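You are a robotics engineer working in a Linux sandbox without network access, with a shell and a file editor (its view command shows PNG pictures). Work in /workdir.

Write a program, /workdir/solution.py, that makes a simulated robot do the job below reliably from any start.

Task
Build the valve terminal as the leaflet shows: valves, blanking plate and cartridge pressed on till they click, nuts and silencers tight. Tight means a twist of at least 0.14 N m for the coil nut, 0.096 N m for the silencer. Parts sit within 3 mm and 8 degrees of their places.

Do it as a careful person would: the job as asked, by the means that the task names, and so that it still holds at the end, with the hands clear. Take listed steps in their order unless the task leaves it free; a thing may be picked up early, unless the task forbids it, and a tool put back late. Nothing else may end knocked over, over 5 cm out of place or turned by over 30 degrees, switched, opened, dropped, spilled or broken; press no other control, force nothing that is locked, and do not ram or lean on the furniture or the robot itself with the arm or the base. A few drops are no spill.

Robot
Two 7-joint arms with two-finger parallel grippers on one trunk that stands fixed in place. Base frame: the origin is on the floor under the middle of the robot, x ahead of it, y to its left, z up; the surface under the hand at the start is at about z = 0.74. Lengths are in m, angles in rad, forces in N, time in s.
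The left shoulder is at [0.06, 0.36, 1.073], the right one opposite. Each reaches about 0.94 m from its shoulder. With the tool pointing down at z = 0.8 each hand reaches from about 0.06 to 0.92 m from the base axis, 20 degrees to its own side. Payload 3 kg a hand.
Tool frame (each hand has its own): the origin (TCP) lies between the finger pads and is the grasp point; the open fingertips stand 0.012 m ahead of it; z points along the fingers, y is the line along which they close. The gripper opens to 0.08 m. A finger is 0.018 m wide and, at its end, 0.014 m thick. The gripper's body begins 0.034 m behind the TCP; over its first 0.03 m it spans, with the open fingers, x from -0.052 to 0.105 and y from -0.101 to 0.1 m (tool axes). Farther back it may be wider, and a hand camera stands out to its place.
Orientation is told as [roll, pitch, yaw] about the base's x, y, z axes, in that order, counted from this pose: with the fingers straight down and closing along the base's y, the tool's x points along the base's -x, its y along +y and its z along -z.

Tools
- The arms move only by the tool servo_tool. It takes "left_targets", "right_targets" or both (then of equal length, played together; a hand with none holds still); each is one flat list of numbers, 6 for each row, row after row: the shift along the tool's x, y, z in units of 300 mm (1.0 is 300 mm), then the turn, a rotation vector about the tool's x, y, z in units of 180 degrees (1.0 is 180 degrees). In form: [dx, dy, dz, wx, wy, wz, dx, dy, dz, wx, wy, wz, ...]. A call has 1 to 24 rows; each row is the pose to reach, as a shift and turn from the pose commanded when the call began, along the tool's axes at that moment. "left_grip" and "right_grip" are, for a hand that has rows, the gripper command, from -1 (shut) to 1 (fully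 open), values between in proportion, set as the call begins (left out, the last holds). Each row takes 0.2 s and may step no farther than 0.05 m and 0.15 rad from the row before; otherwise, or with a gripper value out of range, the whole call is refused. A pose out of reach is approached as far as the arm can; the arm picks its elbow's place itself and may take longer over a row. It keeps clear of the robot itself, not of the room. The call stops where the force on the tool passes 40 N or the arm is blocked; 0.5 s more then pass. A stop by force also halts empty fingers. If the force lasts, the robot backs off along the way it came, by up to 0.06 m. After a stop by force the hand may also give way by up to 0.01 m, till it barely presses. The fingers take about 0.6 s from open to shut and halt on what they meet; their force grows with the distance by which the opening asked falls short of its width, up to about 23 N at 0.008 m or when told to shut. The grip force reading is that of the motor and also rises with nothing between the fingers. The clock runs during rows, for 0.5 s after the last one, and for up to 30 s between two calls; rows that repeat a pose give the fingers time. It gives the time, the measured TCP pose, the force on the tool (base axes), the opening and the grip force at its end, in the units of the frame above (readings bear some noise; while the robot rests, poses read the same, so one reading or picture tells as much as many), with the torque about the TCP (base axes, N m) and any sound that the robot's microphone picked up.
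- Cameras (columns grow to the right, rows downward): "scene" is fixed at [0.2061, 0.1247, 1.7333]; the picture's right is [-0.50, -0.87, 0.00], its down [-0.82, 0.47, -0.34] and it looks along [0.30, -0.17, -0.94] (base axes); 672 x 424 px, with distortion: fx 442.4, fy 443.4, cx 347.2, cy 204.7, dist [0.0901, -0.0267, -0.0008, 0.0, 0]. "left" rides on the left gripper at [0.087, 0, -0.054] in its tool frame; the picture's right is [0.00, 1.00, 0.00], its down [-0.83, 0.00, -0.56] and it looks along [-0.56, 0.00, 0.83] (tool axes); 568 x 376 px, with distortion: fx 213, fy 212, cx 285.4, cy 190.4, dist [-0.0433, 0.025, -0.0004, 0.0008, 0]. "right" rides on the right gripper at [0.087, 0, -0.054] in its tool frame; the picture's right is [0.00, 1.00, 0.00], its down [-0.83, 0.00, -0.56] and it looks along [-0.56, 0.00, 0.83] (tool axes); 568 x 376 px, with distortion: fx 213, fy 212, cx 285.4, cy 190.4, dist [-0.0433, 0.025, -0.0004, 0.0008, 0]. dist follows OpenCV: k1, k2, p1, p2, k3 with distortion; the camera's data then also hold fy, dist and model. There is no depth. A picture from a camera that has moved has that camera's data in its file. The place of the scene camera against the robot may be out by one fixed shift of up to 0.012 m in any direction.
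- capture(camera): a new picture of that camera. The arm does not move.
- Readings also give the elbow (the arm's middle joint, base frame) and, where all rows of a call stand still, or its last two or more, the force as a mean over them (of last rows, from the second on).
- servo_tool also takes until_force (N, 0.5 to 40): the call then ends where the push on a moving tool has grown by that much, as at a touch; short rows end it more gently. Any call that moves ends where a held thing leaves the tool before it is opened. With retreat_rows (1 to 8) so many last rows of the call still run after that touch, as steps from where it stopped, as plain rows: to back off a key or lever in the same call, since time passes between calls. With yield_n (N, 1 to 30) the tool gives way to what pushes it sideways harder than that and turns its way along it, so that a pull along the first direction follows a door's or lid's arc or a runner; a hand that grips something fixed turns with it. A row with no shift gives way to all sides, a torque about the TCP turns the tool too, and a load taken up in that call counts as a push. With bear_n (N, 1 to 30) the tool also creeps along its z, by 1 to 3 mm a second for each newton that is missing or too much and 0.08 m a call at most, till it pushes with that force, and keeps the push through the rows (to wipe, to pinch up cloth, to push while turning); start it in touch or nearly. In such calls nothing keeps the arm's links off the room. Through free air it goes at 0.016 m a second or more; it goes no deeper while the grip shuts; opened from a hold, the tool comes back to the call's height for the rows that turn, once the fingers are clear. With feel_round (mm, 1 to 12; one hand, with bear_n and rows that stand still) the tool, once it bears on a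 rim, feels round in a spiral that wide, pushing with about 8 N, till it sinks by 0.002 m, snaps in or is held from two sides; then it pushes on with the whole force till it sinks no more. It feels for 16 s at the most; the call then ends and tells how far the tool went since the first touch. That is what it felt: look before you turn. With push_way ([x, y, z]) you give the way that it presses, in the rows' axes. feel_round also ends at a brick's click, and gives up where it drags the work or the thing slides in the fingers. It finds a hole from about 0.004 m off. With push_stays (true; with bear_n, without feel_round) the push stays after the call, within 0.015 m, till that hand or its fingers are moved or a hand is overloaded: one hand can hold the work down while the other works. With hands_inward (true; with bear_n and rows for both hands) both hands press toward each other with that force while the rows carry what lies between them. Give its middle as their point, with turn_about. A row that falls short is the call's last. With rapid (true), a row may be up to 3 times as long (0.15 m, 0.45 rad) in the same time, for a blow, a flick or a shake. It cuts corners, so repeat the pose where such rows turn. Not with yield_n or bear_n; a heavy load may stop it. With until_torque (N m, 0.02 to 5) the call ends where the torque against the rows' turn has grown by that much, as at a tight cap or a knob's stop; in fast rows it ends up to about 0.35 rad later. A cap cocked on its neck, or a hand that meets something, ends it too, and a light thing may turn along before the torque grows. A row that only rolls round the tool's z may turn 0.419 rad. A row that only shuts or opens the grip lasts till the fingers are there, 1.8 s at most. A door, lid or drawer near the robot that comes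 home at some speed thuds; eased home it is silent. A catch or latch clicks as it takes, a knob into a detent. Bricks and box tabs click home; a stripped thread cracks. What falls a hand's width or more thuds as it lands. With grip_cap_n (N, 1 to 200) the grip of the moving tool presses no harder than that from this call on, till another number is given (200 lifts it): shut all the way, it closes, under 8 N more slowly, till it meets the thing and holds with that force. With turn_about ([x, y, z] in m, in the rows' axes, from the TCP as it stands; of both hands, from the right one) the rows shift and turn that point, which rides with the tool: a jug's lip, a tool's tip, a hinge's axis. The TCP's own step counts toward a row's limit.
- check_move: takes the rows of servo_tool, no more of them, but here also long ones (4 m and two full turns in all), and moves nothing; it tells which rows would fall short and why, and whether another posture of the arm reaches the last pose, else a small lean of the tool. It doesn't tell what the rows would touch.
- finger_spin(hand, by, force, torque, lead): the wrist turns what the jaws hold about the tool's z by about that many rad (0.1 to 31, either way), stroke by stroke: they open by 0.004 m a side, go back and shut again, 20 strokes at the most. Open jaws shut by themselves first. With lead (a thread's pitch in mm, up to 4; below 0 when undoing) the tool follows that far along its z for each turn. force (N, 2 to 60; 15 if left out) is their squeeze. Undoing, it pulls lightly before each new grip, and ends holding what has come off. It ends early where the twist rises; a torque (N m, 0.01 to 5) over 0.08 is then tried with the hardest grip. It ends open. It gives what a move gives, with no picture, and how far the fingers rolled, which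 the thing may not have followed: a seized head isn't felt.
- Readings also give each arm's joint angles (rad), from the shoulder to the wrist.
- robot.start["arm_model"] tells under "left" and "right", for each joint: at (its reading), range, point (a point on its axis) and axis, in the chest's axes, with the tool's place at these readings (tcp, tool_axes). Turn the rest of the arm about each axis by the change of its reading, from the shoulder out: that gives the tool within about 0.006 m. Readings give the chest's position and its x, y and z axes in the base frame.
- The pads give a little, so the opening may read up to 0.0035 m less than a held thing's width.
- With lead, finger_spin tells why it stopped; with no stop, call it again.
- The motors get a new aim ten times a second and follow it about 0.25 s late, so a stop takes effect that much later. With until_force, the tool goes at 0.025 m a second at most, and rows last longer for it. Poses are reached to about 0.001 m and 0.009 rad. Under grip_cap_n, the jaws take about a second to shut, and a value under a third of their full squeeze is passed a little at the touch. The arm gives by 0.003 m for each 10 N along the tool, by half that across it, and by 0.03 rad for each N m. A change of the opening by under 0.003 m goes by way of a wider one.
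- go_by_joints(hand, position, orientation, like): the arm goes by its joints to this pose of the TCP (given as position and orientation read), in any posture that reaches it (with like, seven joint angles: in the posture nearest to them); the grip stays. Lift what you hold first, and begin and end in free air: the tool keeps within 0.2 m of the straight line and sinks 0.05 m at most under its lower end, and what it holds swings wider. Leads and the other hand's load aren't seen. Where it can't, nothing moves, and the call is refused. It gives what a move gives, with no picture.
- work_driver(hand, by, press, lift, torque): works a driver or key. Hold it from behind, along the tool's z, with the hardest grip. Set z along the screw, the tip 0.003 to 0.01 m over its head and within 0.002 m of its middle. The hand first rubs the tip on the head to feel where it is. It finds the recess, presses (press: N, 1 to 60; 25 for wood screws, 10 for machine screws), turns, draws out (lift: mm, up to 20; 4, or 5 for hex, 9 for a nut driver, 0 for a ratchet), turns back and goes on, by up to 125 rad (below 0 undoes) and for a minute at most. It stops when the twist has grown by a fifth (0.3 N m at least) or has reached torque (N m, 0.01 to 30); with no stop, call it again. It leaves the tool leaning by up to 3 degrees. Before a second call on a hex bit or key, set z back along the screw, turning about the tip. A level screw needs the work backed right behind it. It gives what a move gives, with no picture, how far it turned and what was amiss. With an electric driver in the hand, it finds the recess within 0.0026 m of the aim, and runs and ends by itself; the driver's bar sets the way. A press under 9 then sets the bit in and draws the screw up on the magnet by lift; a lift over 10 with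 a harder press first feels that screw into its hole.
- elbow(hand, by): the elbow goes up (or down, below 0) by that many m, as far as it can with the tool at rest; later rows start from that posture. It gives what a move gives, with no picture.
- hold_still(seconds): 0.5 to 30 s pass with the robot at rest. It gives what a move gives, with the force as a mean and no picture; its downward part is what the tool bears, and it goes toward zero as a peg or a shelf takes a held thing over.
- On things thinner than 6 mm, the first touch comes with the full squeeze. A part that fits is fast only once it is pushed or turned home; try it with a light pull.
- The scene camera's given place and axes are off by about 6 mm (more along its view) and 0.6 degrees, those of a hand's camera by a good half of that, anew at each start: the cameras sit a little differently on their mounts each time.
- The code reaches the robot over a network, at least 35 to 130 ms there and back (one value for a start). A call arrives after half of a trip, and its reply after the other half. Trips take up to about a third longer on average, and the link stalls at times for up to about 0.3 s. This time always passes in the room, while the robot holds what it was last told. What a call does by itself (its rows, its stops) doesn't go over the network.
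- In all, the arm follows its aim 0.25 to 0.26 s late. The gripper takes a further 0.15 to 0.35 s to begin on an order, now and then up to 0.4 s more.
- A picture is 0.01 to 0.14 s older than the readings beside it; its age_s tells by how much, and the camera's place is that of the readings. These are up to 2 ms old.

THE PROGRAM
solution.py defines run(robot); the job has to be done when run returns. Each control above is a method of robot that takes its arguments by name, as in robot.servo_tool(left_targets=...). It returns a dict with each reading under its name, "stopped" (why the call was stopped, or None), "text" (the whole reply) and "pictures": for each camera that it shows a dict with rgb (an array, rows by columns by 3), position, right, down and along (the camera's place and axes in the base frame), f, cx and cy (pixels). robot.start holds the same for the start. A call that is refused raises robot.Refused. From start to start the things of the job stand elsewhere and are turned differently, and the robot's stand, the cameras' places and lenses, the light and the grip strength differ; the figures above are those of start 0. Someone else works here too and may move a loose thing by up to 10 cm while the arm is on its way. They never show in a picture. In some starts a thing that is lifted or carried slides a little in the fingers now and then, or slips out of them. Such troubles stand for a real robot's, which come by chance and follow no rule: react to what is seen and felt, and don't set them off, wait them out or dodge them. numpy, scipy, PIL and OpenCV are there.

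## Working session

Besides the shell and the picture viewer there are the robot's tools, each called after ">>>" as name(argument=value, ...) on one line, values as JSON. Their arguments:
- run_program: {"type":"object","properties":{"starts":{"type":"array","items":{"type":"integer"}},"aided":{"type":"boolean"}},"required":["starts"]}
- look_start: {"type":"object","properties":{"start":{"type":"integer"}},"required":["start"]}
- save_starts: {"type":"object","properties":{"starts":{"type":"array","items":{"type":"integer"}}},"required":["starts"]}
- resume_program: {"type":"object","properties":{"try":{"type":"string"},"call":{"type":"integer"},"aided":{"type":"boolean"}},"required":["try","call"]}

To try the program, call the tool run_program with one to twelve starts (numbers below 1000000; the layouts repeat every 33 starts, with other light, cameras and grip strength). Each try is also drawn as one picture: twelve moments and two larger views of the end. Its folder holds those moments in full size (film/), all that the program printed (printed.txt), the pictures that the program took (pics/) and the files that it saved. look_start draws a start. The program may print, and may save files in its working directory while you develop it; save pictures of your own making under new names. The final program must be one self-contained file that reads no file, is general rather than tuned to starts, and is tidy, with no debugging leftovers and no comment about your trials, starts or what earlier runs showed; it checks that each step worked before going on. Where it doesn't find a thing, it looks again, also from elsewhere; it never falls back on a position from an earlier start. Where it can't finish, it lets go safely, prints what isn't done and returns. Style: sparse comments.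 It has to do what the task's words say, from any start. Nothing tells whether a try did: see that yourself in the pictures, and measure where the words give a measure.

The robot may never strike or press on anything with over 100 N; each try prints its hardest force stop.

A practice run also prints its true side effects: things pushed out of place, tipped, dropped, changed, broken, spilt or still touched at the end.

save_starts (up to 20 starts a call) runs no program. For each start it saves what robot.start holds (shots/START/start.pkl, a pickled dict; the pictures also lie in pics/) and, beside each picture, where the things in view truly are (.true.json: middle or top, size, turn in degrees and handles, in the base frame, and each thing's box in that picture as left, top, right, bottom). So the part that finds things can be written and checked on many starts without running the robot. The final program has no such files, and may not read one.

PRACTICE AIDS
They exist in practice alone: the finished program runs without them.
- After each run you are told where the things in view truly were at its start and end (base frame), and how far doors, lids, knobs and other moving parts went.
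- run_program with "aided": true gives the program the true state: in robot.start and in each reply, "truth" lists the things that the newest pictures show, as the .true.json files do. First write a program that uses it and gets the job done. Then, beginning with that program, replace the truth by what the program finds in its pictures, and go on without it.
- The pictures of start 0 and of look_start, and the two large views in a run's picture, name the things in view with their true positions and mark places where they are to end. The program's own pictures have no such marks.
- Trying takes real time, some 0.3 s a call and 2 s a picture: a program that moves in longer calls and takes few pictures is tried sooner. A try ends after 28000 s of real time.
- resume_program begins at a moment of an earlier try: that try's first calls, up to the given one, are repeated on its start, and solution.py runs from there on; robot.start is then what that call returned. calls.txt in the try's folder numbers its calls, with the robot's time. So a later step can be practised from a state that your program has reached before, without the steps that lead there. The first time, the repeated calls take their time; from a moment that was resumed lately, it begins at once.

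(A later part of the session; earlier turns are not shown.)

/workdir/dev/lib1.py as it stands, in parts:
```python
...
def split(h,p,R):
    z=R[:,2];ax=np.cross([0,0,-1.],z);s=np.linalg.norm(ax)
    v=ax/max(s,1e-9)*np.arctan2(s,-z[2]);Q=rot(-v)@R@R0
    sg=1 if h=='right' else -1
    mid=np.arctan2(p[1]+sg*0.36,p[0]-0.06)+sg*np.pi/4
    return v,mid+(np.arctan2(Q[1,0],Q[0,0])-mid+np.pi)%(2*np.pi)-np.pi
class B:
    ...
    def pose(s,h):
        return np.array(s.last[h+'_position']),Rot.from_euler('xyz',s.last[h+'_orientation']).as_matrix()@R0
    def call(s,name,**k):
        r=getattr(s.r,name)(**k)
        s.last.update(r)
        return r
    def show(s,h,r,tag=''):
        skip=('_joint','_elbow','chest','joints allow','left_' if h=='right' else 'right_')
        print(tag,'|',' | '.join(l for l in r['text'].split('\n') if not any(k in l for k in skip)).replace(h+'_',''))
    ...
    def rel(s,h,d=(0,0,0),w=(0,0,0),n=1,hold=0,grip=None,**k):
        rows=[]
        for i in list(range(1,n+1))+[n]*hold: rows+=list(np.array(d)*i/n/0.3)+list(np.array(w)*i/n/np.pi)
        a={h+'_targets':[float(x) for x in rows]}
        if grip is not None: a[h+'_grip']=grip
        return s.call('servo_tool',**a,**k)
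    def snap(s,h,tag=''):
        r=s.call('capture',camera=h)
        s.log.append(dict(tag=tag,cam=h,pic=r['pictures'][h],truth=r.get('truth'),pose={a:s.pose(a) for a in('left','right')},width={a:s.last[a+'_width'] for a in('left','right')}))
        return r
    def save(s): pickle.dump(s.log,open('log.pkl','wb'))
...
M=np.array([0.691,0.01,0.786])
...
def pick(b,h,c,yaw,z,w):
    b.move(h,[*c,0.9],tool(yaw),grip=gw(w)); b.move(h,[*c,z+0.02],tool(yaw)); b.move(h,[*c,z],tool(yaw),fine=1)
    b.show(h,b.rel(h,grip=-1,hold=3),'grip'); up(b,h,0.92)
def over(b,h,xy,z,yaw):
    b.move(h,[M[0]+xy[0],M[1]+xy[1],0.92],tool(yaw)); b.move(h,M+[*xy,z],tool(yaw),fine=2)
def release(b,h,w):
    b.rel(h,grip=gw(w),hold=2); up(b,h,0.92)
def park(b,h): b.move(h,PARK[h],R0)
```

```bash
cd /workdir; cut -c1-400 runs/007_start25/printed.txt | sed 's/orientation/o/; s/position/p/; s/wrist_force/F/; s/finger_force/ff/; s/the commanded pose.*//; s/| stops so far: [0-9]*, the hardest at [0-9]* N//' | head -28
```

```text
grip | time_s: 10.4 | p: [0.6229, 0.1668, 0.78] | o: [-0.002, 0.0, -1.534] | F: [0.0, 0.1, 0.2] | mean force: [0.05, -0.07, 0.04] | ft_torque: [-0.03, 0.0, -0.03] | width: 0.0252 | ff: 27.8
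stopped stopped in row 9 (left hand): the held thing left the tool; 
touch | time_s: 20.3 | p: [0.7124, 0.0864, 0.8092] | o: [0.0, 0.003, 0.0] | F: [-0.2, -0.2, 0.4] | ft_torque: [-0.01, 0.0, 0.02] | width: 0.0003 | ff: 21.3
bear10 | time_s: 23.1 | p: [0.7125, 0.0861, 0.8054] | o: [-0.002, 0.0, 0.0] | F: [-3.2, 0.4, 10.3] | mean force: [-2.8, 0.85, 8.57] | ft_torque: [0.04, 0.09, 0.02] | width: 0.0003 | ff: 22.0
bear20 | time_s: 25.9 | p: [0.7125, 0.086, 0.8054] | o: [-0.002, 0.0, 0.0] | F: [-8.2, 3.1, 19.5] | mean force: [-8.0, 3.14, 19.15] | ft_torque: [0.01, 0.17, -0.01] | width: 0.0003 | ff: 21.8
bear30 | time_s: 28.6 | p: [0.7126, 0.086, 0.8054] | o: [-0.003, 0.0, -0.002] | F: [-13.4, 4.3, 30.0] | mean force: [-12.98, 5.35, 29.55] | ft_torque: [0.04, 0.29, 0.0] | width: 0.0003 | ff: 22.0
grip | time_s: 39.2 | p: [0.4996, 0.2124, 0.7789] | o: [0.0, -0.005, -0.756] | F: [-0.9, 0.9, 0.2] | mean force: [-0.24, 0.23, -0.07] | ft_torque: [0.02, 0.01, -0.01] | width: 0.0253 | ff: 27.7
touch | time_s: 50.2 | p: [0.7132, 0.0347, 0.8216] | o: [0.003, -0.004, 3.14] | F: [-0.1, 0.9, 0.7] | ft_torque: [-0.01, 0.0, 0.02] | width: 0.0253 | ff: 27.6 | stopped in row 7 (left hand): the force on the tool changed by as much as was asked; 
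bear10 | time_s: 53.0 | p: [0.7135, 0.0349, 0.8201] | o: [0.002, -0.002, 3.14] | F: [-1.4, 3.3, 9.3] | mean force: [-1.83, 2.33, 7.88] | ft_torque: [0.07, 0.05, -0.03] | width: 0.0253 | ff: 28.3 | heard: snap
bear20 | time_s: 55.8 | p: [0.714, 0.0349, 0.8186] | o: [0.004, 0.004, 3.14] | F: [-5.1, 3.1, 17.8] | mean force: [-4.55, 4.23, 17.57] | ft_torque: [0.07, 0.07, -0.02] | width: 0.0253 | ff: 28.3
bear30 | time_s: 58.5 | p: [0.7144, 0.035, 0.817] | o: [0.004, 0.005, 3.142] | F: [-8.1, 7.6, 28.4] | mean force: [-7.15, 6.55, 28.03] | ft_torque: [0.06, 0.13, -0.04] | width: 0.0253 | ff: 27.5
grip | time_s: 78.0 | p: [0.5636, 0.0363, 0.7801] | o: [-0.002, 0.0, 1.571] | F: [-1.0, -0.2, 0.7] | mean force: [-0.62, 0.21, 0.25] | ft_torque: [-0.01, 0.0, -0.01] | width: 0.0253 | ff: 28.0
touch | time_s: 88.0 | p: [0.7135, -0.0155, 0.8196] | o: [-0.002, -0.002, 0.005] | F: [0.1, -0.3, 0.2] | ft_torque: [-0.01, 0.01, 0.0] | width: 0.0253 | ff: 27.9 | stopped in row 6 (right hand): the force on the tool changed by as much as was asked; 
bear10 | time_s: 90.8 | p: [0.7139, -0.0151, 0.8192] | o: [-0.002, 0.0, 0.003] | F: [-4.9, -1.9, 8.4] | mean force: [-3.67, -1.78, 8.02] | ft_torque: [-0.06, 0.15, -0.05] | width: 0.0253 | ff: 27.8
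bear20 | time_s: 93.5 | p: [0.7136, -0.0153, 0.8184] | o: [0.0, -0.004, 0.005] | F: [-9.4, -4.9, 18.9] | mean force: [-8.75, -4.97, 18.01] | ft_torque: [-0.06, 0.11, 0.03] | width: 0.0253 | ff: 28.0 | heard: snap
bear30 | time_s: 96.3 | p: [0.7144, -0.015, 0.8167] | o: [0.0, -0.007, 0.005] | F: [-12.6, -6.7, 27.6] | mean force: [-13.56, -7.28, 28.05] | ft_torque: [-0.19, 0.2, 0.06] | width: 0.0253 | ff: 28.4
grip | time_s: 111.8 | p: [0.5684, 0.1837, 0.7645] | o: [0.002, -0.002, 0.126] | F: [0.0, 0.4, -0.3] | mean force: [-0.15, 0.06, 0.21] | ft_torque: [-0.01, 0.0, 0.01] | width: 0.0257 | ff: 28.3
stopped stopped in row 3 (left hand): the force on the tool passed its limit at 40 N (the readings are from after the stop); 
touch | time_s: 118.5 | p: [0.7139, -0.0657, 0.817] | o: [0.003, 0.005, 0.003] | F: [-0.7, -0.6, 0.4] | ft_torque: [0.06, -0.03, -0.01] | width: 0.0257 | ff: 28.3  | stopped in row 4 (left hand): the force on the tool changed by as much as was asked; 
bear10 | time_s: 121.2 | p: [0.7145, -0.0658, 0.8162] | o: [0.012, -0.004, 0.007] | F: [-1.3, 2.9, 9.4] | mean force: [-2.28, 2.88, 8.83] | ft_torque: [0.36, -0.12, 0.17] | width: 0.0257 | ff: 27.5 
bear20 | time_s: 124.0 | p: [0.7154, -0.0655, 0.8156] | o: [0.023, -0.014, 0.014] | F: [-6.7, 7.4, 19.7] | mean force: [-6.52, 6.29, 18.78] | ft_torque: [0.72, -0.28, 0.34] | width: 0.0257 | ff: 27.8 
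bear30 | time_s: 126.8 | p: [0.7157, -0.0655, 0.8151] | o: [0.033, -0.021, 0.017] | F: [-9.6, 7.6, 30.8] | mean force: [-8.66, 8.22, 28.61] | ft_torque: [1.28, -0.4, 0.45] | width: 0.0257 | ff: 28.2 
grip | time_s: 143.6 | p: [0.5956, -0.1647, 0.776] | o: [0.0, -0.007, -0.571] | F: [0.5, 0.0, -0.1] | mean force: [-0.24, 0.2, 0.26] | ft_torque: [-0.01, -0.01, -0.01] | width: 0.0259 | ff: 27.9 
touch | time_s: 154.8 | p: [0.718, 0.0847, 0.8332] | o: [0.003, 0.0, 0.0] | F: [-1.3, -0.2, -1.3] | ft_torque: [0.0, 0.0, -0.07] | width: 0.0259 | ff: 28.6 
bear5 | time_s: 156.6 | p: [0.7179, 0.0849, 0.821] | o: [0.003, 0.0, 0.0] | F: [-0.2, -0.9, -0.1] | mean force: [0.02, -0.06, -0.66] | ft_torque: [0.0, 0.03, 0.0] | width: 0.0259 | ff: 27.6 
grip | time_s: 166.5 | p: [0.5449, -0.2256, 0.775] | o: [-0.002, -0.003, 0.14] | F: [-0.4, 0.7, -0.3] | mean force: [-0.24, 0.12, -0.04] | ft_torque: [0.0, -0.01, 0.01] | width: 0.0257 | ff: 28.0 
touch | time_s: 175.9 | p: [0.7183, 0.0345, 0.861] | o: [0.003, -0.005, 0.004] | F: [5.2, 0.9, -2.6] | ft_torque: [0.01, -0.1, 0.0] | width: 0.0257 | ff: 28.1  | stopped in row 11 (right hand): the force on the tool changed by as much as was asked; 
bear5 | time_s: 177.7 | p: [0.7184, 0.0346, 0.8535] | o: [0.0, -0.004, 0.004] | F: [3.1, 0.5, 0.3] | mean force: [3.58, 0.02, 0.37] | ft_torque: [0.01, -0.08, -0.01] | width: 0.0257 | ff: 28.8 
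```

View /workdir/runs/007_start25/film.png

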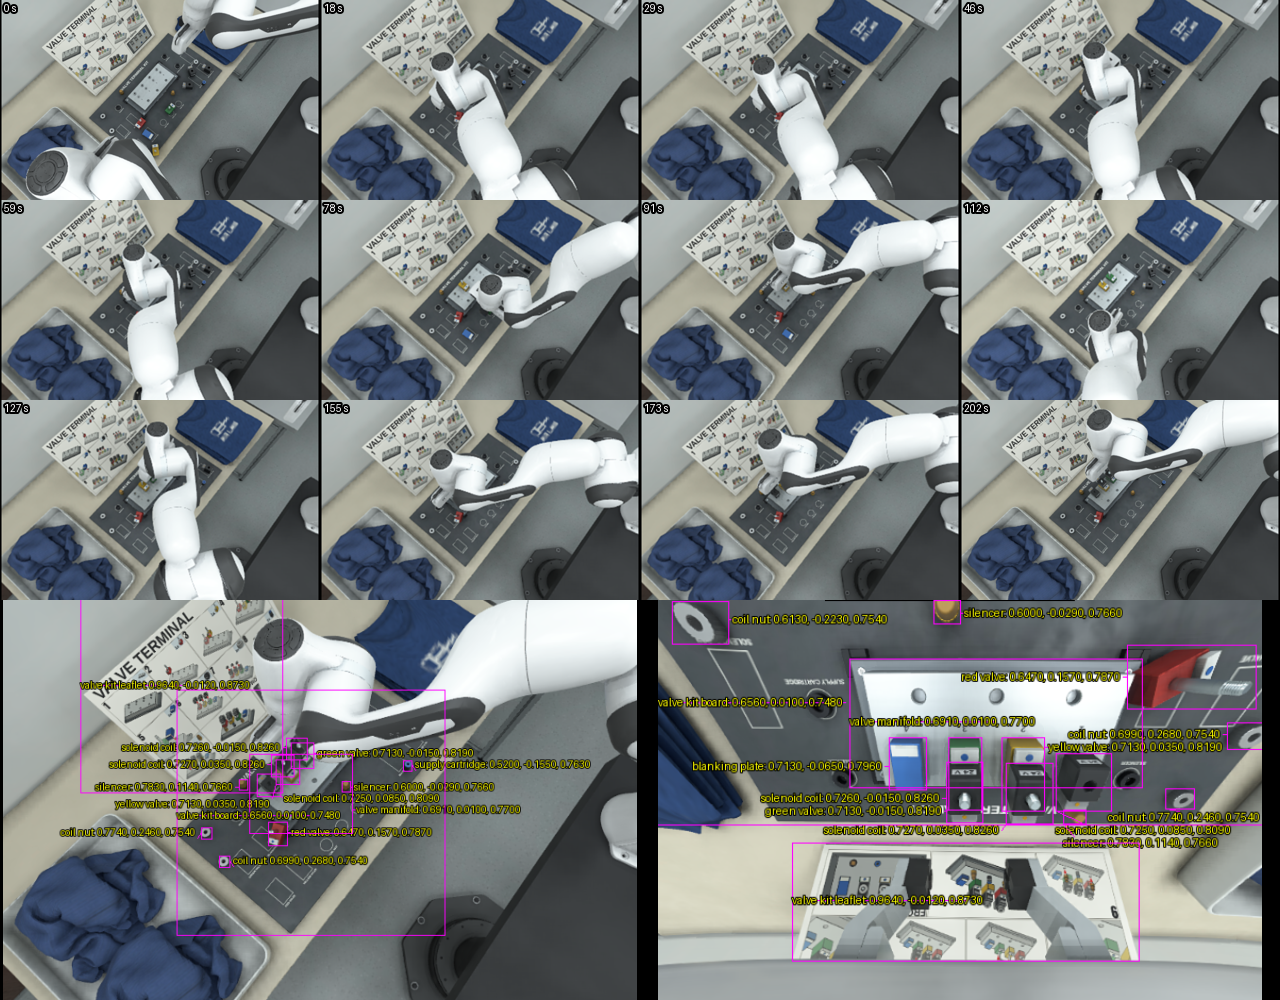

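```bash
cd /workdir; cat >> dev/lib1.py <<'E'
def _show(s,h,r,tag=''):
    skip=('_joint','_elbow','chest','joints allow','stops so far','left_' if h=='right' else 'right_')
    t=' | '.join(l for l in r['text'].split('\n') if not any(k in l for k in skip)).replace(h+'_','')
    for a,c in(('orientation','o'),('position','p'),('wrist_force','F'),('finger_force','ff'),('ft_torque','T'),('time_s','t'),('mean force','mF'),("the force on the tool changed by as much as was asked; the commanded pose now lies on the row's line, as far along as the tool got",'TOUCH')): t=t.replace(a,c)
    print(tag,'|',t)
B.show=_show
def near(b,name,xy):
    T=[t for t in b.snap('scene')['truth'] if t['name']==name]
    for t in T:
        if np.hypot(*(np.array(t['centre'][:2])-xy))<0.03: print('   TRUE',{k:v for k,v in t.items() if k not in('box','size')})
def dirn(a): return np.array([np.cos(np.radians(a)),np.sin(np.radians(a))])
E
cat dev/lib1.py > solution.py; cat >> solution.py <<'E'
def run(robot):
    b=B(robot); park(b,'right')
    def press(h,f=20):
        b.show(h,b.rel(h,[0,0,0.02],n=10,until_force=4),'touch')
        b.show(h,b.rel(h,hold=10,bear_n=f),'bear')
        b.snap(h)
    h='left'
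    pick(b,h,[0.623,0.167]+0.006*dirn(-88),-45,0.786,0.03); over(b,h,[0.028,0.075],0.038+0.011,43); b.snap(h); press(h); release(b,h,0.022)
    pick(b,h,[0.5,0.212]+0.006*dirn(137),60,0.786,0.03); over(b,h,[0.028,0.025],0.038+0.011,-77); b.snap(h); press(h); release(b,h,0.022)
    pick(b,h,[0.563,0.036]+0.006*dirn(90),0,0.786,0.03); over(b,h,[0.028,-0.025],0.038+0.011,-90); b.snap(h); press(h); release(b,h,0.022)
    pick(b,h,[0.568,0.183]+0.003*dirn(-83),97-180,0.768,0.06); over(b,h,[0.022,-0.078],0.020+0.011,-90); b.snap(h); press(h); release(b,h,0.056); park(b,h)
    h='right'
    for c,yaw,y in (((0.601,-0.169),-33,0.075),((0.552,-0.225),8,0.025),((0.57,-0.101),33,-0.025)):
        c=np.array(c)-0.007*dirn(yaw)
        pick(b,h,c,yaw,0.776,0.042); over(b,h,[0.028,y],0.028+0.069,0); b.snap(h)
        b.show(h,b.rel(h,[0,0,0.05],n=20,until_force=8),'touch'); b.show(h,b.rel(h,hold=5,bear_n=5),'bear5'); b.snap(h); release(b,h,0.036)
    pick(b,h,[0.613,-0.223],0,0.762,0.04); over(b,h,[0.028,-0.025],0.014+0.069,0); b.snap(h)
    b.show(h,b.rel(h,[0,0,0.02],n=10,until_force=4),'touch'); b.snap(h)
    b.save()
E
```

```text
(no output)
```

>>> run_program(starts=[58], aided=true)

```text
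start 58: the program ran to its end; ended at 185 s after 124 calls; force stops 4, the hardest at 40 N; side effects: terminal nut is still touched; picture: runs/008_start58/film.png
truly, at the start (base frame, m): solenoid coil middle [0.601, -0.169, 0.764], turned -123.0 degrees; solenoid coil middle [0.552, -0.225, 0.764], turned -82.0 degrees; solenoid coil middle [0.57, -0.101, 0.764], turned -57.0 degrees; red valve middle [0.623, 0.167, 0.781], turned -178.0 degrees; yellow valve middle [0.5, 0.212, 0.781], turned 47.0 degrees; green valve middle [0.563, 0.036, 0.781], turned 0.0 degrees; coil nut middle [0.774, 0.246, 0.754], turned 21.0 degrees; coil nut middle [0.613, -0.223, 0.754], turned 24.0 degrees; coil nut middle [0.699, 0.268, 0.754], turned 138.0 degrees; blanking plate middle [0.568, 0.183, 0.756], turned -83.0 degrees; silencer middle [0.783, 0.114, 0.766], turned -95.0 degrees; silencer middle [0.6, -0.029, 0.766], turned 53.0 degrees; supply cartridge middle [0.52, -0.155, 0.763], turned 115.0 degrees; lab shirt middle [0.607, 0.491, 0.79]; valve manifold middle [0.691, 0.01, 0.77], turned -90.0 degrees; valve kit board middle [0.656, 0.01, 0.748], turned -90.0 degrees
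truly, at the end (base frame, m): solenoid coil middle [0.726, 0.085, 0.827], turned -93.0 degrees; solenoid coil middle [0.726, 0.034, 0.809], turned -90.0 degrees; solenoid coil middle [0.726, -0.015, 0.826], turned -90.0 degrees; red valve middle [0.713, 0.085, 0.82], turned -91.0 degrees; yellow valve middle [0.5, 0.212, 0.781], turned 47.0 degrees; green valve middle [0.713, -0.015, 0.819], turned -90.0 degrees; coil nut middle [0.774, 0.246, 0.754], turned 21.0 degrees; coil nut middle [0.719, -0.015, 0.856], turned 24.0 degrees; coil nut middle [0.699, 0.268, 0.754], turned 138.0 degrees; blanking plate middle [0.713, -0.065, 0.795], turned -90.0 degrees; silencer middle [0.783, 0.114, 0.766], turned -95.0 degrees; silencer middle [0.6, -0.029, 0.766], turned 53.0 degrees; supply cartridge middle [0.52, -0.155, 0.763], turned 115.0 degrees; valve manifold middle [0.691, 0.01, 0.77], turned -90.0 degrees; valve kit board middle [0.656, 0.01, 0.748], turned -90.0 degrees; valve kit leaflet middle [0.964, -0.012, 0.873], turned -91.0 degrees
08, 0.18, -0.09] | width: 0.0089 | ff: 38.9 | heard: snap
grip | t: 77.9 | p: [0.5688, 0.18, 0.7683] | o: [0.004, 0.002, -1.454] | F: [-0.2, 1.3, -0.3] | mF: [0.01, 0.02, -0.07] | T: [0.01, -0.03, -0.02] | width: 0.0435 | ff: 38.6
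touch | t: 87.0 | p: [0.7127, -0.0687, 0.8076] | o: [-0.002, -0.002, -1.576] | F: [1.1, 0.3, -0.2] | T: [0.01, -0.03, -0.02] | width: 0.043 | ff: 38.4 | stopped in row 6 (left hand): TOUCH
bear | t: 89.9 | p: [0.7133, -0.0686, 0.8065] | o: [0.0, 0.0, -1.574] | F: [-9.0, 7.8, 21.3] | mF: [-7.34, 6.73, 17.76] | T: [0.18, 0.16, 0.06] | width: 0.043 | ff: 38.2 | heard: snap
grip | t: 105.0 | p: [0.5948, -0.1649, 0.7748] | o: [-0.005, 0.0, -0.569] | F: [-0.3, -0.2, 0.2] | mF: [-0.2, 0.02, -0.08] | T: [-0.01, 0.01, 0.01] | width: 0.0259 | ff: 39.4
touch | t: 116.7 | p: [0.7195, 0.085, 0.8371] | o: [-0.002, 0.0, -0.002] | F: [0.0, 0.3, 0.3] | T: [-0.02, -0.03, 0.0] | width: 0.0259 | ff: 39.1 | stopped in row 20 (right hand): TOUCH
bear5 | t: 118.5 | p: [0.7196, 0.085, 0.837] | o: [-0.004, 0.0, -0.002] | F: [-1.5, -1.4, 4.0] | mF: [-1.49, -0.6, 3.48] | T: [-0.06, -0.01, -0.02] | width: 0.0259 | ff: 39.0
grip | t: 129.2 | p: [0.5455, -0.2259, 0.7761] | o: [0.0, 0.0, 0.141] | F: [-0.1, 0.3, -0.6] | mF: [-0.14, 0.21, -0.03] | T: [0.02, -0.01, 0.01] | width: 0.0257 | ff: 39.0
touch | t: 140.5 | p: [0.7196, 0.0345, 0.8321] | o: [0.0, -0.005, -0.007] | F: [0.0, 0.1, -1.3] | T: [0.05, 0.02, -0.02] | width: 0.0257 | ff: 39.5
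bear5 | t: 142.3 | p: [0.7195, 0.0345, 0.8212] | o: [0.002, -0.005, -0.007] | F: [0.8, -1.1, 1.8] | mF: [-0.05, -0.16, -0.36] | T: [0.02, 0.11, 0.01] | width: 0.0257 | ff: 38.8
grip | t: 153.6 | p: [0.564, -0.1045, 0.7761] | o: [0.002, -0.001, 0.578] | F: [0.5, -0.1, 0.6] | mF: [-0.23, -0.24, 0.28] | T: [0.01, 0.01, 0.04] | width: 0.0261 | ff: 38.9
touch | t: 164.7 | p: [0.7188, -0.0156, 0.8384] | o: [0.004, -0.005, 0.002] | F: [-0.3, -1.8, 6.2] | T: [-0.09, 0.11, -0.01] | width: 0.0261 | ff: 38.9
bear5 | t: 166.5 | p: [0.7188, -0.0155, 0.8384] | o: [0.004, -0.003, 0.002] | F: [-1.6, -0.6, 5.4] | mF: [-0.43, -1.15, 4.69] | T: [-0.07, 0.08, 0.02] | width: 0.0261 | ff: 39.4
grip | t: 176.4 | p: [0.6132, -0.2235, 0.761] | o: [0.003, -0.003, -0.007] | F: [0.1, 0.2, 0.2] | mF: [0.06, -0.08, 0.14] | T: [-0.03, 0.0, -0.03] | width: 0.0205 | ff: 39.4
touch | t: 184.5 | p: [0.719, -0.0151, 0.8621] | o: [0.0, -0.002, 0.0] | F: [-0.6, -0.5, 0.0] | T: [0.03, 0.02, -0.01] | width: 0.0205 | ff: 39.2 | stopped in row 5 (right hand): TOUCH
```

```bash
cd /workdir; cat runs/008_start58/printed.txt | cut -c1-300; tail -3 runs/008_start58/calls.txt
```

```text
stopped stopped in row 1 (left hand): the force on the tool passed its limit at 40 N (the readings are from after the stop); the commanded pose is now the measured one
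grip | t: 8.7 | p: [0.6229, 0.1611, 0.7914] | o: [0.002, 0.0, -0.785] | F: [-0.4, 0.5, 0.7] | mF: [0.34, 0.56, 0.63] | T: [0.01, 0.02, 0.01] | width: 0.0086 | ff: 39.1
touch | t: 18.0 | p: [0.7194, 0.0851, 0.8343] | o: [0.0, -0.002, 0.752] | F: [-1.0, -0.2, 0.2] | T: [-0.01, 0.04, 0.04] | width: 0.0086 | ff: 39.3 | stopped in row 4 (left hand): TOUCH
bear | t: 20.8 | p: [0.7188, 0.0848, 0.8292] | o: [0.002, 0.0, 0.751] | F: [-13.0, 4.2, 19.1] | mF: [-10.54, 2.95, 16.46] | T: [0.06, 0.19, 0.02] | width: 0.0086 | ff: 39.0 | heard: snap
stopped stopped in row 1 (left hand): the force on the tool passed its limit at 40 N (the readings are from after the stop); the commanded pose is now the measured one
grip | t: 29.9 | p: [0.4949, 0.216, 0.7916] | o: [0.007, 0.0, 1.045] | F: [-0.6, 0.2, -0.4] | mF: [-0.38, -0.26, 3.02] | T: [0.04, 0.01, -0.01] | width: 0.0084 | ff: 39.1 | stopped in row 1 (left hand): the force on the tool passed its limit at 40 N (the readings are from after the stop); the comman
touch | t: 41.7 | p: [0.7189, 0.0337, 0.815] | o: [0.0, 0.005, -1.344] | F: [-0.4, -0.1, 0.4] | T: [0.02, 0.0, -0.03] | width: 0.0088 | ff: 0.1
bear | t: 44.5 | p: [0.7192, 0.0335, 0.8051] | o: [0.002, 0.004, -1.344] | F: [-9.7, 5.2, 20.2] | mF: [-7.41, 4.05, 15.66] | T: [0.04, 0.17, -0.03] | width: 0.0087 | ff: 0.1
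stopped stopped in row 1 (left hand): the force on the tool passed its limit at 40 N (the readings are from after the stop); the commanded pose is now the measured one
grip | t: 55.3 | p: [0.5613, 0.0421, 0.791] | o: [-0.006, 0.0, -0.004] | F: [0.3, -0.7, -0.1] | mF: [-0.08, -0.27, 0.37] | T: [-0.02, 0.01, -0.05] | width: 0.0089 | ff: 39.2
touch | t: 64.5 | p: [0.7186, -0.0142, 0.8343] | o: [-0.005, 0.0, -1.572] | F: [0.1, 1.5, 0.8] | T: [0.09, -0.03, -0.02] | width: 0.0089 | ff: 38.4 | stopped in row 3 (left hand): TOUCH
bear | t: 67.3 | p: [0.7192, -0.0132, 0.8292] | o: [-0.003, 0.0, -1.572] | F: [-6.7, 9.1, 18.6] | mF: [-4.58, 7.7, 15.71] | T: [0.08, 0.18, -0.09] | width: 0.0089 | ff: 38.9 | heard: snap
grip | t: 77.9 | p: [0.5688, 0.18, 0.7683] | o: [0.004, 0.002, -1.454] | F: [-0.2, 1.3, -0.3] | mF: [0.01, 0.02, -0.07] | T: [0.01, -0.03, -0.02] | width: 0.0435 | ff: 38.6
touch | t: 87.0 | p: [0.7127, -0.0687, 0.8076] | o: [-0.002, -0.002, -1.576] | F: [1.1, 0.3, -0.2] | T: [0.01, -0.03, -0.02] | width: 0.043 | ff: 38.4 | stopped in row 6 (left hand): TOUCH
bear | t: 89.9 | p: [0.7133, -0.0686, 0.8065] | o: [0.0, 0.0, -1.574] | F: [-9.0, 7.8, 21.3] | mF: [-7.34, 6.73, 17.76] | T: [0.18, 0.16, 0.06] | width: 0.043 | ff: 38.2 | heard: snap
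grip | t: 105.0 | p: [0.5948, -0.1649, 0.7748] | o: [-0.005, 0.0, -0.569] | F: [-0.3, -0.2, 0.2] | mF: [-0.2, 0.02, -0.08] | T: [-0.01, 0.01, 0.01] | width: 0.0259 | ff: 39.4
touch | t: 116.7 | p: [0.7195, 0.085, 0.8371] | o: [-0.002, 0.0, -0.002] | F: [0.0, 0.3, 0.3] | T: [-0.02, -0.03, 0.0] | width: 0.0259 | ff: 39.1 | stopped in row 20 (right hand): TOUCH
bear5 | t: 118.5 | p: [0.7196, 0.085, 0.837] | o: [-0.004, 0.0, -0.002] | F: [-1.5, -1.4, 4.0] | mF: [-1.49, -0.6, 3.48] | T: [-0.06, -0.01, -0.02] | width: 0.0259 | ff: 39.0
grip | t: 129.2 | p: [0.5455, -0.2259, 0.7761] | o: [0.0, 0.0, 0.141] | F: [-0.1, 0.3, -0.6] | mF: [-0.14, 0.21, -0.03] | T: [0.02, -0.01, 0.01] | width: 0.0257 | ff: 39.0
touch | t: 140.5 | p: [0.7196, 0.0345, 0.8321] | o: [0.0, -0.005, -0.007] | F: [0.0, 0.1, -1.3] | T: [0.05, 0.02, -0.02] | width: 0.0257 | ff: 39.5
bear5 | t: 142.3 | p: [0.7195, 0.0345, 0.8212] | o: [0.002, -0.005, -0.007] | F: [0.8, -1.1, 1.8] | mF: [-0.05, -0.16, -0.36] | T: [0.02, 0.11, 0.01] | width: 0.0257 | ff: 38.8
grip | t: 153.6 | p: [0.564, -0.1045, 0.7761] | o: [0.002, -0.001, 0.578] | F: [0.5, -0.1, 0.6] | mF: [-0.23, -0.24, 0.28] | T: [0.01, 0.01, 0.04] | width: 0.0261 | ff: 38.9
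touch | t: 164.7 | p: [0.7188, -0.0156, 0.8384] | o: [0.004, -0.005, 0.002] | F: [-0.3, -1.8, 6.2] | T: [-0.09, 0.11, -0.01] | width: 0.0261 | ff: 38.9
bear5 | t: 166.5 | p: [0.7188, -0.0155, 0.8384] | o: [0.004, -0.003, 0.002] | F: [-1.6, -0.6, 5.4] | mF: [-0.43, -1.15, 4.69] | T: [-0.07, 0.08, 0.02] | width: 0.0261 | ff: 39.4
grip | t: 176.4 | p: [0.6132, -0.2235, 0.761] | o: [0.003, -0.003, -0.007] | F: [0.1, 0.2, 0.2] | mF: [0.06, -0.08, 0.14] | T: [-0.03, 0.0, -0.03] | width: 0.0205 | ff: 39.4
touch | t: 184.5 | p: [0.719, -0.0151, 0.8621] | o: [0.0, -0.002, 0.0] | F: [-0.6, -0.5, 0.0] | T: [0.03, 0.02, -0.01] | width: 0.0205 | ff: 39.2 | stopped in row 5 (right hand): TOUCH
122 182.7 s capture
123 184.5 s servo_tool
124 184.6 s capture
```

```bash
cd /workdir; cat dev/lib1.py > solution.py; cat >> solution.py <<'E'
def run(robot):
    b=B(robot); h='right'
    print(robot.start.keys())
    b.show(h,b.call('hold_still',seconds=0.5))
    for t in b.snap('right')['truth']:
        if t['name'] in('red valve','green valve','solenoid coil','blanking plate'): print({k:v for k,v in t.items() if k not in('box','size')})
    b.show(h,b.rel(h,hold=5,bear_n=4),'bear')
    for i in range(6):
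        r=b.call('finger_spin',hand=h,by=6.28,lead=1.25,torque=0.18)
        b.show(h,r,'spin')
        for t in b.snap('right')['truth']:
            if t['name'] in('coil nut','solenoid coil') and abs(t['centre'][1]+0.015)<0.01: print('  ',{k:v for k,v in t.items() if k not in('box','size')})
    print(r.keys())
    b.save()
E
```

```text
(no output)
```

>>> resume_program(try="runs/008_start58", call=123, aided=true)

```text
start 58: the program ran to its end; ended at 201 s after 15 calls; force stops 2, the hardest at 40 N; side effects: none; picture: runs/009_start58/film.png
truly, at the start (base frame, m): solenoid coil middle [0.601, -0.169, 0.764], turned -123.0 degrees; solenoid coil middle [0.552, -0.225, 0.764], turned -82.0 degrees; solenoid coil middle [0.57, -0.101, 0.764], turned -57.0 degrees; red valve middle [0.623, 0.167, 0.781], turned -178.0 degrees; yellow valve middle [0.5, 0.212, 0.781], turned 47.0 degrees; green valve middle [0.563, 0.036, 0.781], turned 0.0 degrees; coil nut middle [0.774, 0.246, 0.754], turned 21.0 degrees; coil nut middle [0.613, -0.223, 0.754], turned 24.0 degrees; coil nut middle [0.699, 0.268, 0.754], turned 138.0 degrees; blanking plate middle [0.568, 0.183, 0.756], turned -83.0 degrees; silencer middle [0.783, 0.114, 0.766], turned -95.0 degrees; silencer middle [0.6, -0.029, 0.766], turned 53.0 degrees; supply cartridge middle [0.52, -0.155, 0.763], turned 115.0 degrees; lab shirt middle [0.607, 0.491, 0.79]; valve manifold middle [0.691, 0.01, 0.77], turned -90.0 degrees; valve kit board middle [0.656, 0.01, 0.748], turned -90.0 degrees
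truly, at the end (base frame, m): solenoid coil middle [0.727, 0.085, 0.826], turned -90.0 degrees; solenoid coil middle [0.726, 0.034, 0.826], turned -90.0 degrees; solenoid coil middle [0.57, -0.101, 0.764], turned -57.0 degrees; red valve middle [0.713, 0.085, 0.819], turned -90.0 degrees; yellow valve middle [0.713, 0.035, 0.819], turned -90.0 degrees; green valve middle [0.713, -0.015, 0.819], turned -89.0 degrees; coil nut middle [0.774, 0.246, 0.754], turned 21.0 degrees; coil nut middle [0.613, -0.223, 0.754], turned 24.0 degrees; coil nut middle [0.699, 0.268, 0.754], turned 138.0 degrees; blanking plate middle [0.568, 0.183, 0.756], turned -83.0 degrees; silencer middle [0.783, 0.114, 0.766], turned -95.0 degrees; silencer middle [0.6, -0.029, 0.766], turned 53.0 degrees; supply cartridge middle [0.52, -0.155, 0.763], turned 115.0 degrees; valve manifold middle [0.691, 0.01, 0.77], turned -90.0 degrees; valve kit board middle [0.656, 0.01, 0.748], turned -90.0 degrees; valve kit leaflet middle [0.964, -0.012, 0.873], turned -91.0 degrees
ntre': [0.713, 0.085, 0.819], 'yaw': -90.0, 'tilt': 0, 'foot_top_z': [0.786, 0.851]}
{'name': 'green valve', 'centre': [0.713, -0.015, 0.819], 'yaw': -89.0, 'tilt': 0, 'foot_top_z': [0.786, 0.851]}
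{'name': 'blanking plate', 'centre': [0.568, 0.183, 0.756], 'yaw': -83.0, 'tilt': 0, 'foot_top_z': [0.748, 0.765]}
bear | t: 187.6 | p: [0.7185, -0.0159, 0.8644] | o: [0.004, 0.003, -0.002] | F: [0.1, 0.2, 0.2] | mF: [0.09, -0.06, -0.02] | T: [0.0, 0.01, -0.03] | width: 0.0002 | ff: 30.1
spin | t: 189.8 | p: [0.7185, -0.0159, 0.8645] | o: [0.004, 0.003, -0.002] | F: [0.4, 0.2, -0.7] | mF: [0.01, 0.14, 0.04] | T: [0.02, 0.0, -0.01] | width: 0.0002 | ff: 30.7 | fingers rolled: 0.0 | strokes: 0 | stopped: the jaws are shut, and hold nothing
spin | t: 192.0 | p: [0.7185, -0.0159, 0.8645] | o: [0.004, 0.003, -0.002] | F: [1.1, -1.0, 1.1] | mF: [0.02, 0.03, 0.14] | T: [0.03, -0.01, 0.0] | width: 0.0002 | ff: 29.9 | fingers rolled: 0.0 | strokes: 0 | stopped: the jaws are shut, and hold nothing
spin | t: 194.3 | p: [0.7185, -0.0159, 0.8645] | o: [0.004, 0.003, -0.002] | F: [-0.4, 0.1, 0.1] | mF: [-0.04, 0.04, 0.0] | T: [0.0, 0.01, 0.0] | width: 0.0002 | ff: 30.6 | fingers rolled: 0.0 | strokes: 0 | stopped: the jaws are shut, and hold nothing
spin | t: 196.5 | p: [0.7185, -0.0159, 0.8645] | o: [0.004, 0.003, -0.002] | F: [0.2, -0.4, 0.4] | mF: [0.0, -0.05, 0.01] | T: [-0.02, -0.04, -0.01] | width: 0.0002 | ff: 29.8 | fingers rolled: 0.0 | strokes: 0 | stopped: the jaws are shut, and hold nothing
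spin | t: 198.7 | p: [0.7185, -0.0159, 0.8645] | o: [0.004, 0.003, -0.002] | F: [0.5, 0.7, -1.2] | mF: [-0.14, -0.21, 0.12] | T: [-0.01, 0.02, 0.0] | width: 0.0002 | ff: 30.8 | fingers rolled: 0.0 | strokes: 0 | stopped: the jaws are shut, and hold nothing
spin | t: 200.9 | p: [0.7185, -0.0159, 0.8645] | o: [0.004, 0.003, -0.002] | F: [0.4, 0.1, 0.6] | mF: [-0.08, -0.02, -0.22] | T: [0.06, -0.03, -0.01] | width: 0.0002 | ff: 30.4 | fingers rolled: 0.0 | strokes: 0 | stopped: the jaws are shut, and hold nothing
dict_keys(['stopped', 'text', 'time_s', 'left_position', 'left_orientation', 'left_wrist_force', 'left_mean force', 'left_ft_torque', 'left_width', 'left_finger_force', 'left_joint angles', 'left_elbow', 'right_position', 'right_orientation', 'right_wrist_force', 'right_mean force', 'right_ft_torque', 'right_width', 'right_finger_force', 'right_joint angles', 'right_elbow', 'chest position', 'chest axes', 'stops so far', 'fingers rolled', 'strokes', 'truth', 'pictures'])
```

```bash
cd /workdir; cat $(ls -d runs/* | tail -1)/printed.txt | cut -c1-600 | head -12
```

```text
dict_keys(['stopped', 'text', 'time_s', 'left_position', 'left_orientation', 'left_wrist_force', 'left_ft_torque', 'left_width', 'left_finger_force', 'left_joint angles', 'left_elbow', 'right_position', 'right_orientation', 'right_wrist_force', 'right_ft_torque', 'right_width', 'right_finger_force', 'right_joint angles', 'right_elbow', "right joints allow a turn about the tool's z of", 'chest position', 'chest axes', 'stops so far', 'truth', 'pictures', 'arm_model'])
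 | t: 185.7 | p: [0.7185, -0.0158, 0.8748] | o: [0.004, 0.003, -0.002] | F: [0.1, 0.1, 0.6] | mF: [0.13, -0.03, -0.09] | T: [0.0, -0.03, 0.05] | width: 0.0002 | ff: 30.2
{'name': 'solenoid coil', 'centre': [0.727, 0.085, 0.826], 'yaw': -90.0, 'tilt': 0, 'foot_top_z': [0.81, 0.842]}
{'name': 'solenoid coil', 'centre': [0.726, 0.034, 0.826], 'yaw': -90.0, 'tilt': 0, 'foot_top_z': [0.81, 0.842]}
{'name': 'solenoid coil', 'centre': [0.57, -0.101, 0.764], 'yaw': -57.0, 'tilt': 0, 'foot_top_z': [0.748, 0.78]}
{'name': 'red valve', 'centre': [0.713, 0.085, 0.819], 'yaw': -90.0, 'tilt': 0, 'foot_top_z': [0.786, 0.851]}
{'name': 'green valve', 'centre': [0.713, -0.015, 0.819], 'yaw': -89.0, 'tilt': 0, 'foot_top_z': [0.786, 0.851]}
{'name': 'blanking plate', 'centre': [0.568, 0.183, 0.756], 'yaw': -83.0, 'tilt': 0, 'foot_top_z': [0.748, 0.765]}
bear | t: 187.6 | p: [0.7185, -0.0159, 0.8644] | o: [0.004, 0.003, -0.002] | F: [0.1, 0.2, 0.2] | mF: [0.09, -0.06, -0.02] | T: [0.0, 0.01, -0.03] | width: 0.0002 | ff: 30.1
spin | t: 189.8 | p: [0.7185, -0.0159, 0.8645] | o: [0.004, 0.003, -0.002] | F: [0.4, 0.2, -0.7] | mF: [0.01, 0.14, 0.04] | T: [0.02, 0.0, -0.01] | width: 0.0002 | ff: 30.7 | fingers rolled: 0.0 | strokes: 0 | stopped: the jaws are shut, and hold nothing
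spin | t: 192.0 | p: [0.7185, -0.0159, 0.8645] | o: [0.004, 0.003, -0.002] | F: [1.1, -1.0, 1.1] | mF: [0.02, 0.03, 0.14] | T: [0.03, -0.01, 0.0] | width: 0.0002 | ff: 29.9 | fingers rolled: 0.0 | strokes: 0 | stopped: the jaws are shut, and hold nothing
spin | t: 194.3 | p: [0.7185, -0.0159, 0.8645] | o: [0.004, 0.003, -0.002] | F: [-0.4, 0.1, 0.1] | mF: [-0.04, 0.04, 0.0] | T: [0.0, 0.01, 0.0] | width: 0.0002 | ff: 30.6 | fingers rolled: 0.0 | strokes: 0 | stopped: the jaws are shut, and hold nothing
```

```bash
cd /workdir; cat dev/lib1.py > solution.py; cat >> solution.py <<'E'
def run(robot):
    b=B(robot); park(b,'left'); h='right'
    def tr(names,xy):
        for t in b.snap(h)['truth']:
            if t['name'] in names and np.hypot(*(np.array(t['centre'][:2])-M[:2]-xy))<0.015: print('   TRUE',{k:v for k,v in t.items() if k not in('box','size')})
    def press(h,f=20):
        b.show(h,b.rel(h,[0,0,0.02],n=10,until_force=4),'touch')
        b.show(h,b.rel(h,hold=10,bear_n=f),'bear')
    pick(b,h,[0.563,0.036]+0.006*dirn(90),90,0.790,0.03); over(b,h,[0.028,-0.025],0.042+0.011,0); press(h); release(b,h,0.022)
    pick(b,h,np.array((0.57,-0.101))-0.007*dirn(33),33,0.776,0.042); over(b,h,[0.028,-0.025],0.028+0.069,0)
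    b.show(h,b.rel(h,[0,0,0.05],n=20,until_force=8),'touch'); release(b,h,0.036)
    pick(b,h,[0.613,-0.223],0,0.762,0.04); over(b,h,[0.028,-0.025],0.014+0.069,0)
    b.show(h,b.rel(h,[0,0,0.02],n=10,until_force=4),'touch')
    b.show(h,b.rel(h,hold=5,bear_n=4),'bear');tr(['coil nut'],[0.028,-0.025])
    for i in range(6):
        r=b.call('finger_spin',hand=h,by=6.28,lead=1.25,torque=0.18)
        b.show(h,r,'spin'); tr(['coil nut','solenoid coil'],[0.028,-0.025])
        if r['fingers rolled']<3: break
    release(b,h,0.035)
    pick(b,h,[0.52,-0.155],0,0.748+0.032,0.035); over(b,h,[-0.033,0],0.032+0.004,0); press(h); release(b,h,0.03); tr(['supply cartridge'],[-0.033,0])
    pick(b,h,[0.6,-0.029],0,0.748+0.040,0.035); over(b,h,[-0.033,-0.062],0.04+0.004,0)
    b.show(h,b.rel(h,[0,0,0.02],n=10,until_force=4),'touch')
    b.show(h,b.rel(h,hold=5,bear_n=4),'bear');tr(['silencer'],[-0.033,-0.062])
    for i in range(6):
        r=b.call('finger_spin',hand=h,by=6.28,lead=1.25,torque=0.125)
        b.show(h,r,'spin'); tr(['silencer'],[-0.033,-0.062])
        if r['fingers rolled']<3: break
    release(b,h,0.035)
    b.save()
E
```

```text
(no output)
```

>>> run_program(starts=[58], aided=true)

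```text
start 58: the program ran to its end; ended at 323 s after 87 calls; force stops 1, the hardest at 40 N; side effects: none; picture: runs/010_start58/film.png
truly, at the start (base frame, m): solenoid coil middle [0.601, -0.169, 0.764], turned -123.0 degrees; solenoid coil middle [0.552, -0.225, 0.764], turned -82.0 degrees; solenoid coil middle [0.57, -0.101, 0.764], turned -57.0 degrees; red valve middle [0.623, 0.167, 0.781], turned -178.0 degrees; yellow valve middle [0.5, 0.212, 0.781], turned 47.0 degrees; green valve middle [0.563, 0.036, 0.781], turned 0.0 degrees; coil nut middle [0.774, 0.246, 0.754], turned 21.0 degrees; coil nut middle [0.613, -0.223, 0.754], turned 24.0 degrees; coil nut middle [0.699, 0.268, 0.754], turned 138.0 degrees; blanking plate middle [0.568, 0.183, 0.756], turned -83.0 degrees; silencer middle [0.783, 0.114, 0.766], turned -95.0 degrees; silencer middle [0.6, -0.029, 0.766], turned 53.0 degrees; supply cartridge middle [0.52, -0.155, 0.763], turned 115.0 degrees; lab shirt middle [0.607, 0.491, 0.79]; valve manifold middle [0.691, 0.01, 0.77], turned -90.0 degrees; valve kit board middle [0.656, 0.01, 0.748], turned -90.0 degrees
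truly, at the end (base frame, m): solenoid coil middle [0.598, -0.166, 0.764], turned -117.0 degrees; solenoid coil middle [0.552, -0.225, 0.764], turned -82.0 degrees; solenoid coil middle [0.726, -0.014, 0.826], turned -88.0 degrees; red valve middle [0.623, 0.167, 0.781], turned -178.0 degrees; yellow valve middle [0.5, 0.212, 0.781], turned 47.0 degrees; green valve middle [0.713, -0.015, 0.819], turned -90.0 degrees; coil nut middle [0.774, 0.246, 0.754], turned 21.0 degrees; coil nut middle [0.613, -0.223, 0.754], turned 24.0 degrees; coil nut middle [0.699, 0.268, 0.754], turned 138.0 degrees; blanking plate middle [0.568, 0.183, 0.756], turned -83.0 degrees; silencer middle [0.783, 0.114, 0.766], turned -95.0 degrees; silencer middle [0.658, -0.052, 0.798], turned 45.0 degrees; supply cartridge middle [0.658, 0.01, 0.795], turned 116.0 degrees; valve manifold middle [0.691, 0.01, 0.77], turned -90.0 degrees; valve kit board middle [0.656, 0.01, 0.748], turned -90.0 degrees; valve kit leaflet middle [0.964, -0.012, 0.873], turned -91.0 degrees
idth: 0.0151 | ff: 39.5
   TRUE {'name': 'supply cartridge', 'centre': [0.658, 0.01, 0.795], 'yaw': 116.0, 'tilt': 0, 'foot_top_z': [0.779, 0.81]}
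grip | t: 156.2 | p: [0.5992, -0.0288, 0.7874] | o: [-0.001, -0.002, 0.002] | F: [0.2, 0.2, 0.7] | mF: [0.1, -0.09, -0.06] | T: [-0.02, 0.03, -0.04] | width: 0.0136 | ff: 39.2
touch | t: 163.7 | p: [0.6574, -0.052, 0.8206] | o: [-0.001, 0.0, 0.001] | F: [-0.5, 0.0, -3.8] | T: [0.03, 0.01, 0.02] | width: 0.0136 | ff: 38.8 | stopped in row 6 (right hand): TOUCH
bear | t: 165.5 | p: [0.6582, -0.0516, 0.8233] | o: [-0.001, -0.002, 0.001] | F: [-3.1, -1.4, 3.2] | mF: [-2.06, -0.88, 4.05] | T: [0.0, 0.07, 0.01] | width: 0.0136 | ff: 38.4
   TRUE {'name': 'silencer', 'centre': [0.659, -0.052, 0.803], 'yaw': 53.0, 'tilt': 0, 'foot_top_z': [0.784, 0.821]}
spin | t: 193.8 | p: [0.6582, -0.0518, 0.8201] | o: [-0.002, 0.0, 0.005] | F: [0.5, 0.5, 0.7] | mF: [0.02, 0.04, -0.06] | T: [0.01, 0.0, 0.01] | width: 0.0227 | ff: 0.0 | fingers rolled: 6.283 | strokes: 4
   TRUE {'name': 'silencer', 'centre': [0.658, -0.052, 0.799], 'yaw': 55.0, 'tilt': 0, 'foot_top_z': [0.781, 0.818]}
spin | t: 222.3 | p: [0.6578, -0.0517, 0.8192] | o: [-0.009, 0.002, -0.005] | F: [-0.3, -0.1, -0.9] | mF: [-0.11, 0.28, 0.02] | T: [-0.01, 0.01, 0.0] | width: 0.0227 | ff: 0.1 | fingers rolled: 6.283 | strokes: 4
   TRUE {'name': 'silencer', 'centre': [0.658, -0.052, 0.799], 'yaw': 54.0, 'tilt': 0, 'foot_top_z': [0.78, 0.817]}
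spin | t: 251.2 | p: [0.6581, -0.0517, 0.8188] | o: [-0.005, 0.004, 0.0] | F: [-0.4, -0.4, -0.1] | mF: [-0.38, -0.04, 0.06] | T: [-0.05, 0.0, 0.05] | width: 0.023 | ff: 0.0 | fingers rolled: 6.283 | strokes: 4
   TRUE {'name': 'silencer', 'centre': [0.658, -0.052, 0.798], 'yaw': 57.0, 'tilt': 0, 'foot_top_z': [0.779, 0.816]}
spin | t: 284.9 | p: [0.6577, -0.0521, 0.8253] | o: [-0.005, 0.007, -0.002] | F: [-0.7, 0.2, -0.2] | mF: [-0.1, -0.06, 0.25] | T: [-0.02, 0.02, -0.01] | width: 0.0234 | ff: 0.1 | fingers rolled: 6.283 | strokes: 4
   TRUE {'name': 'silencer', 'centre': [0.658, -0.052, 0.798], 'yaw': 53.0, 'tilt': 0, 'foot_top_z': [0.779, 0.816]}
spin | t: 320.2 | p: [0.6591, -0.0514, 0.8258] | o: [-0.004, 0.017, 0.616] | F: [0.0, 0.7, 0.7] | mF: [0.03, -0.08, -0.08] | T: [-0.03, 0.02, 0.0] | width: 0.0205 | ff: 0.1 | fingers rolled: 1.1 | strokes: 3 | stopped: the twist at the wrist rose to the torque asked for
   TRUE {'name': 'silencer', 'centre': [0.658, -0.052, 0.798], 'yaw': 45.0, 'tilt': 0, 'foot_top_z': [0.779, 0.816]}
```

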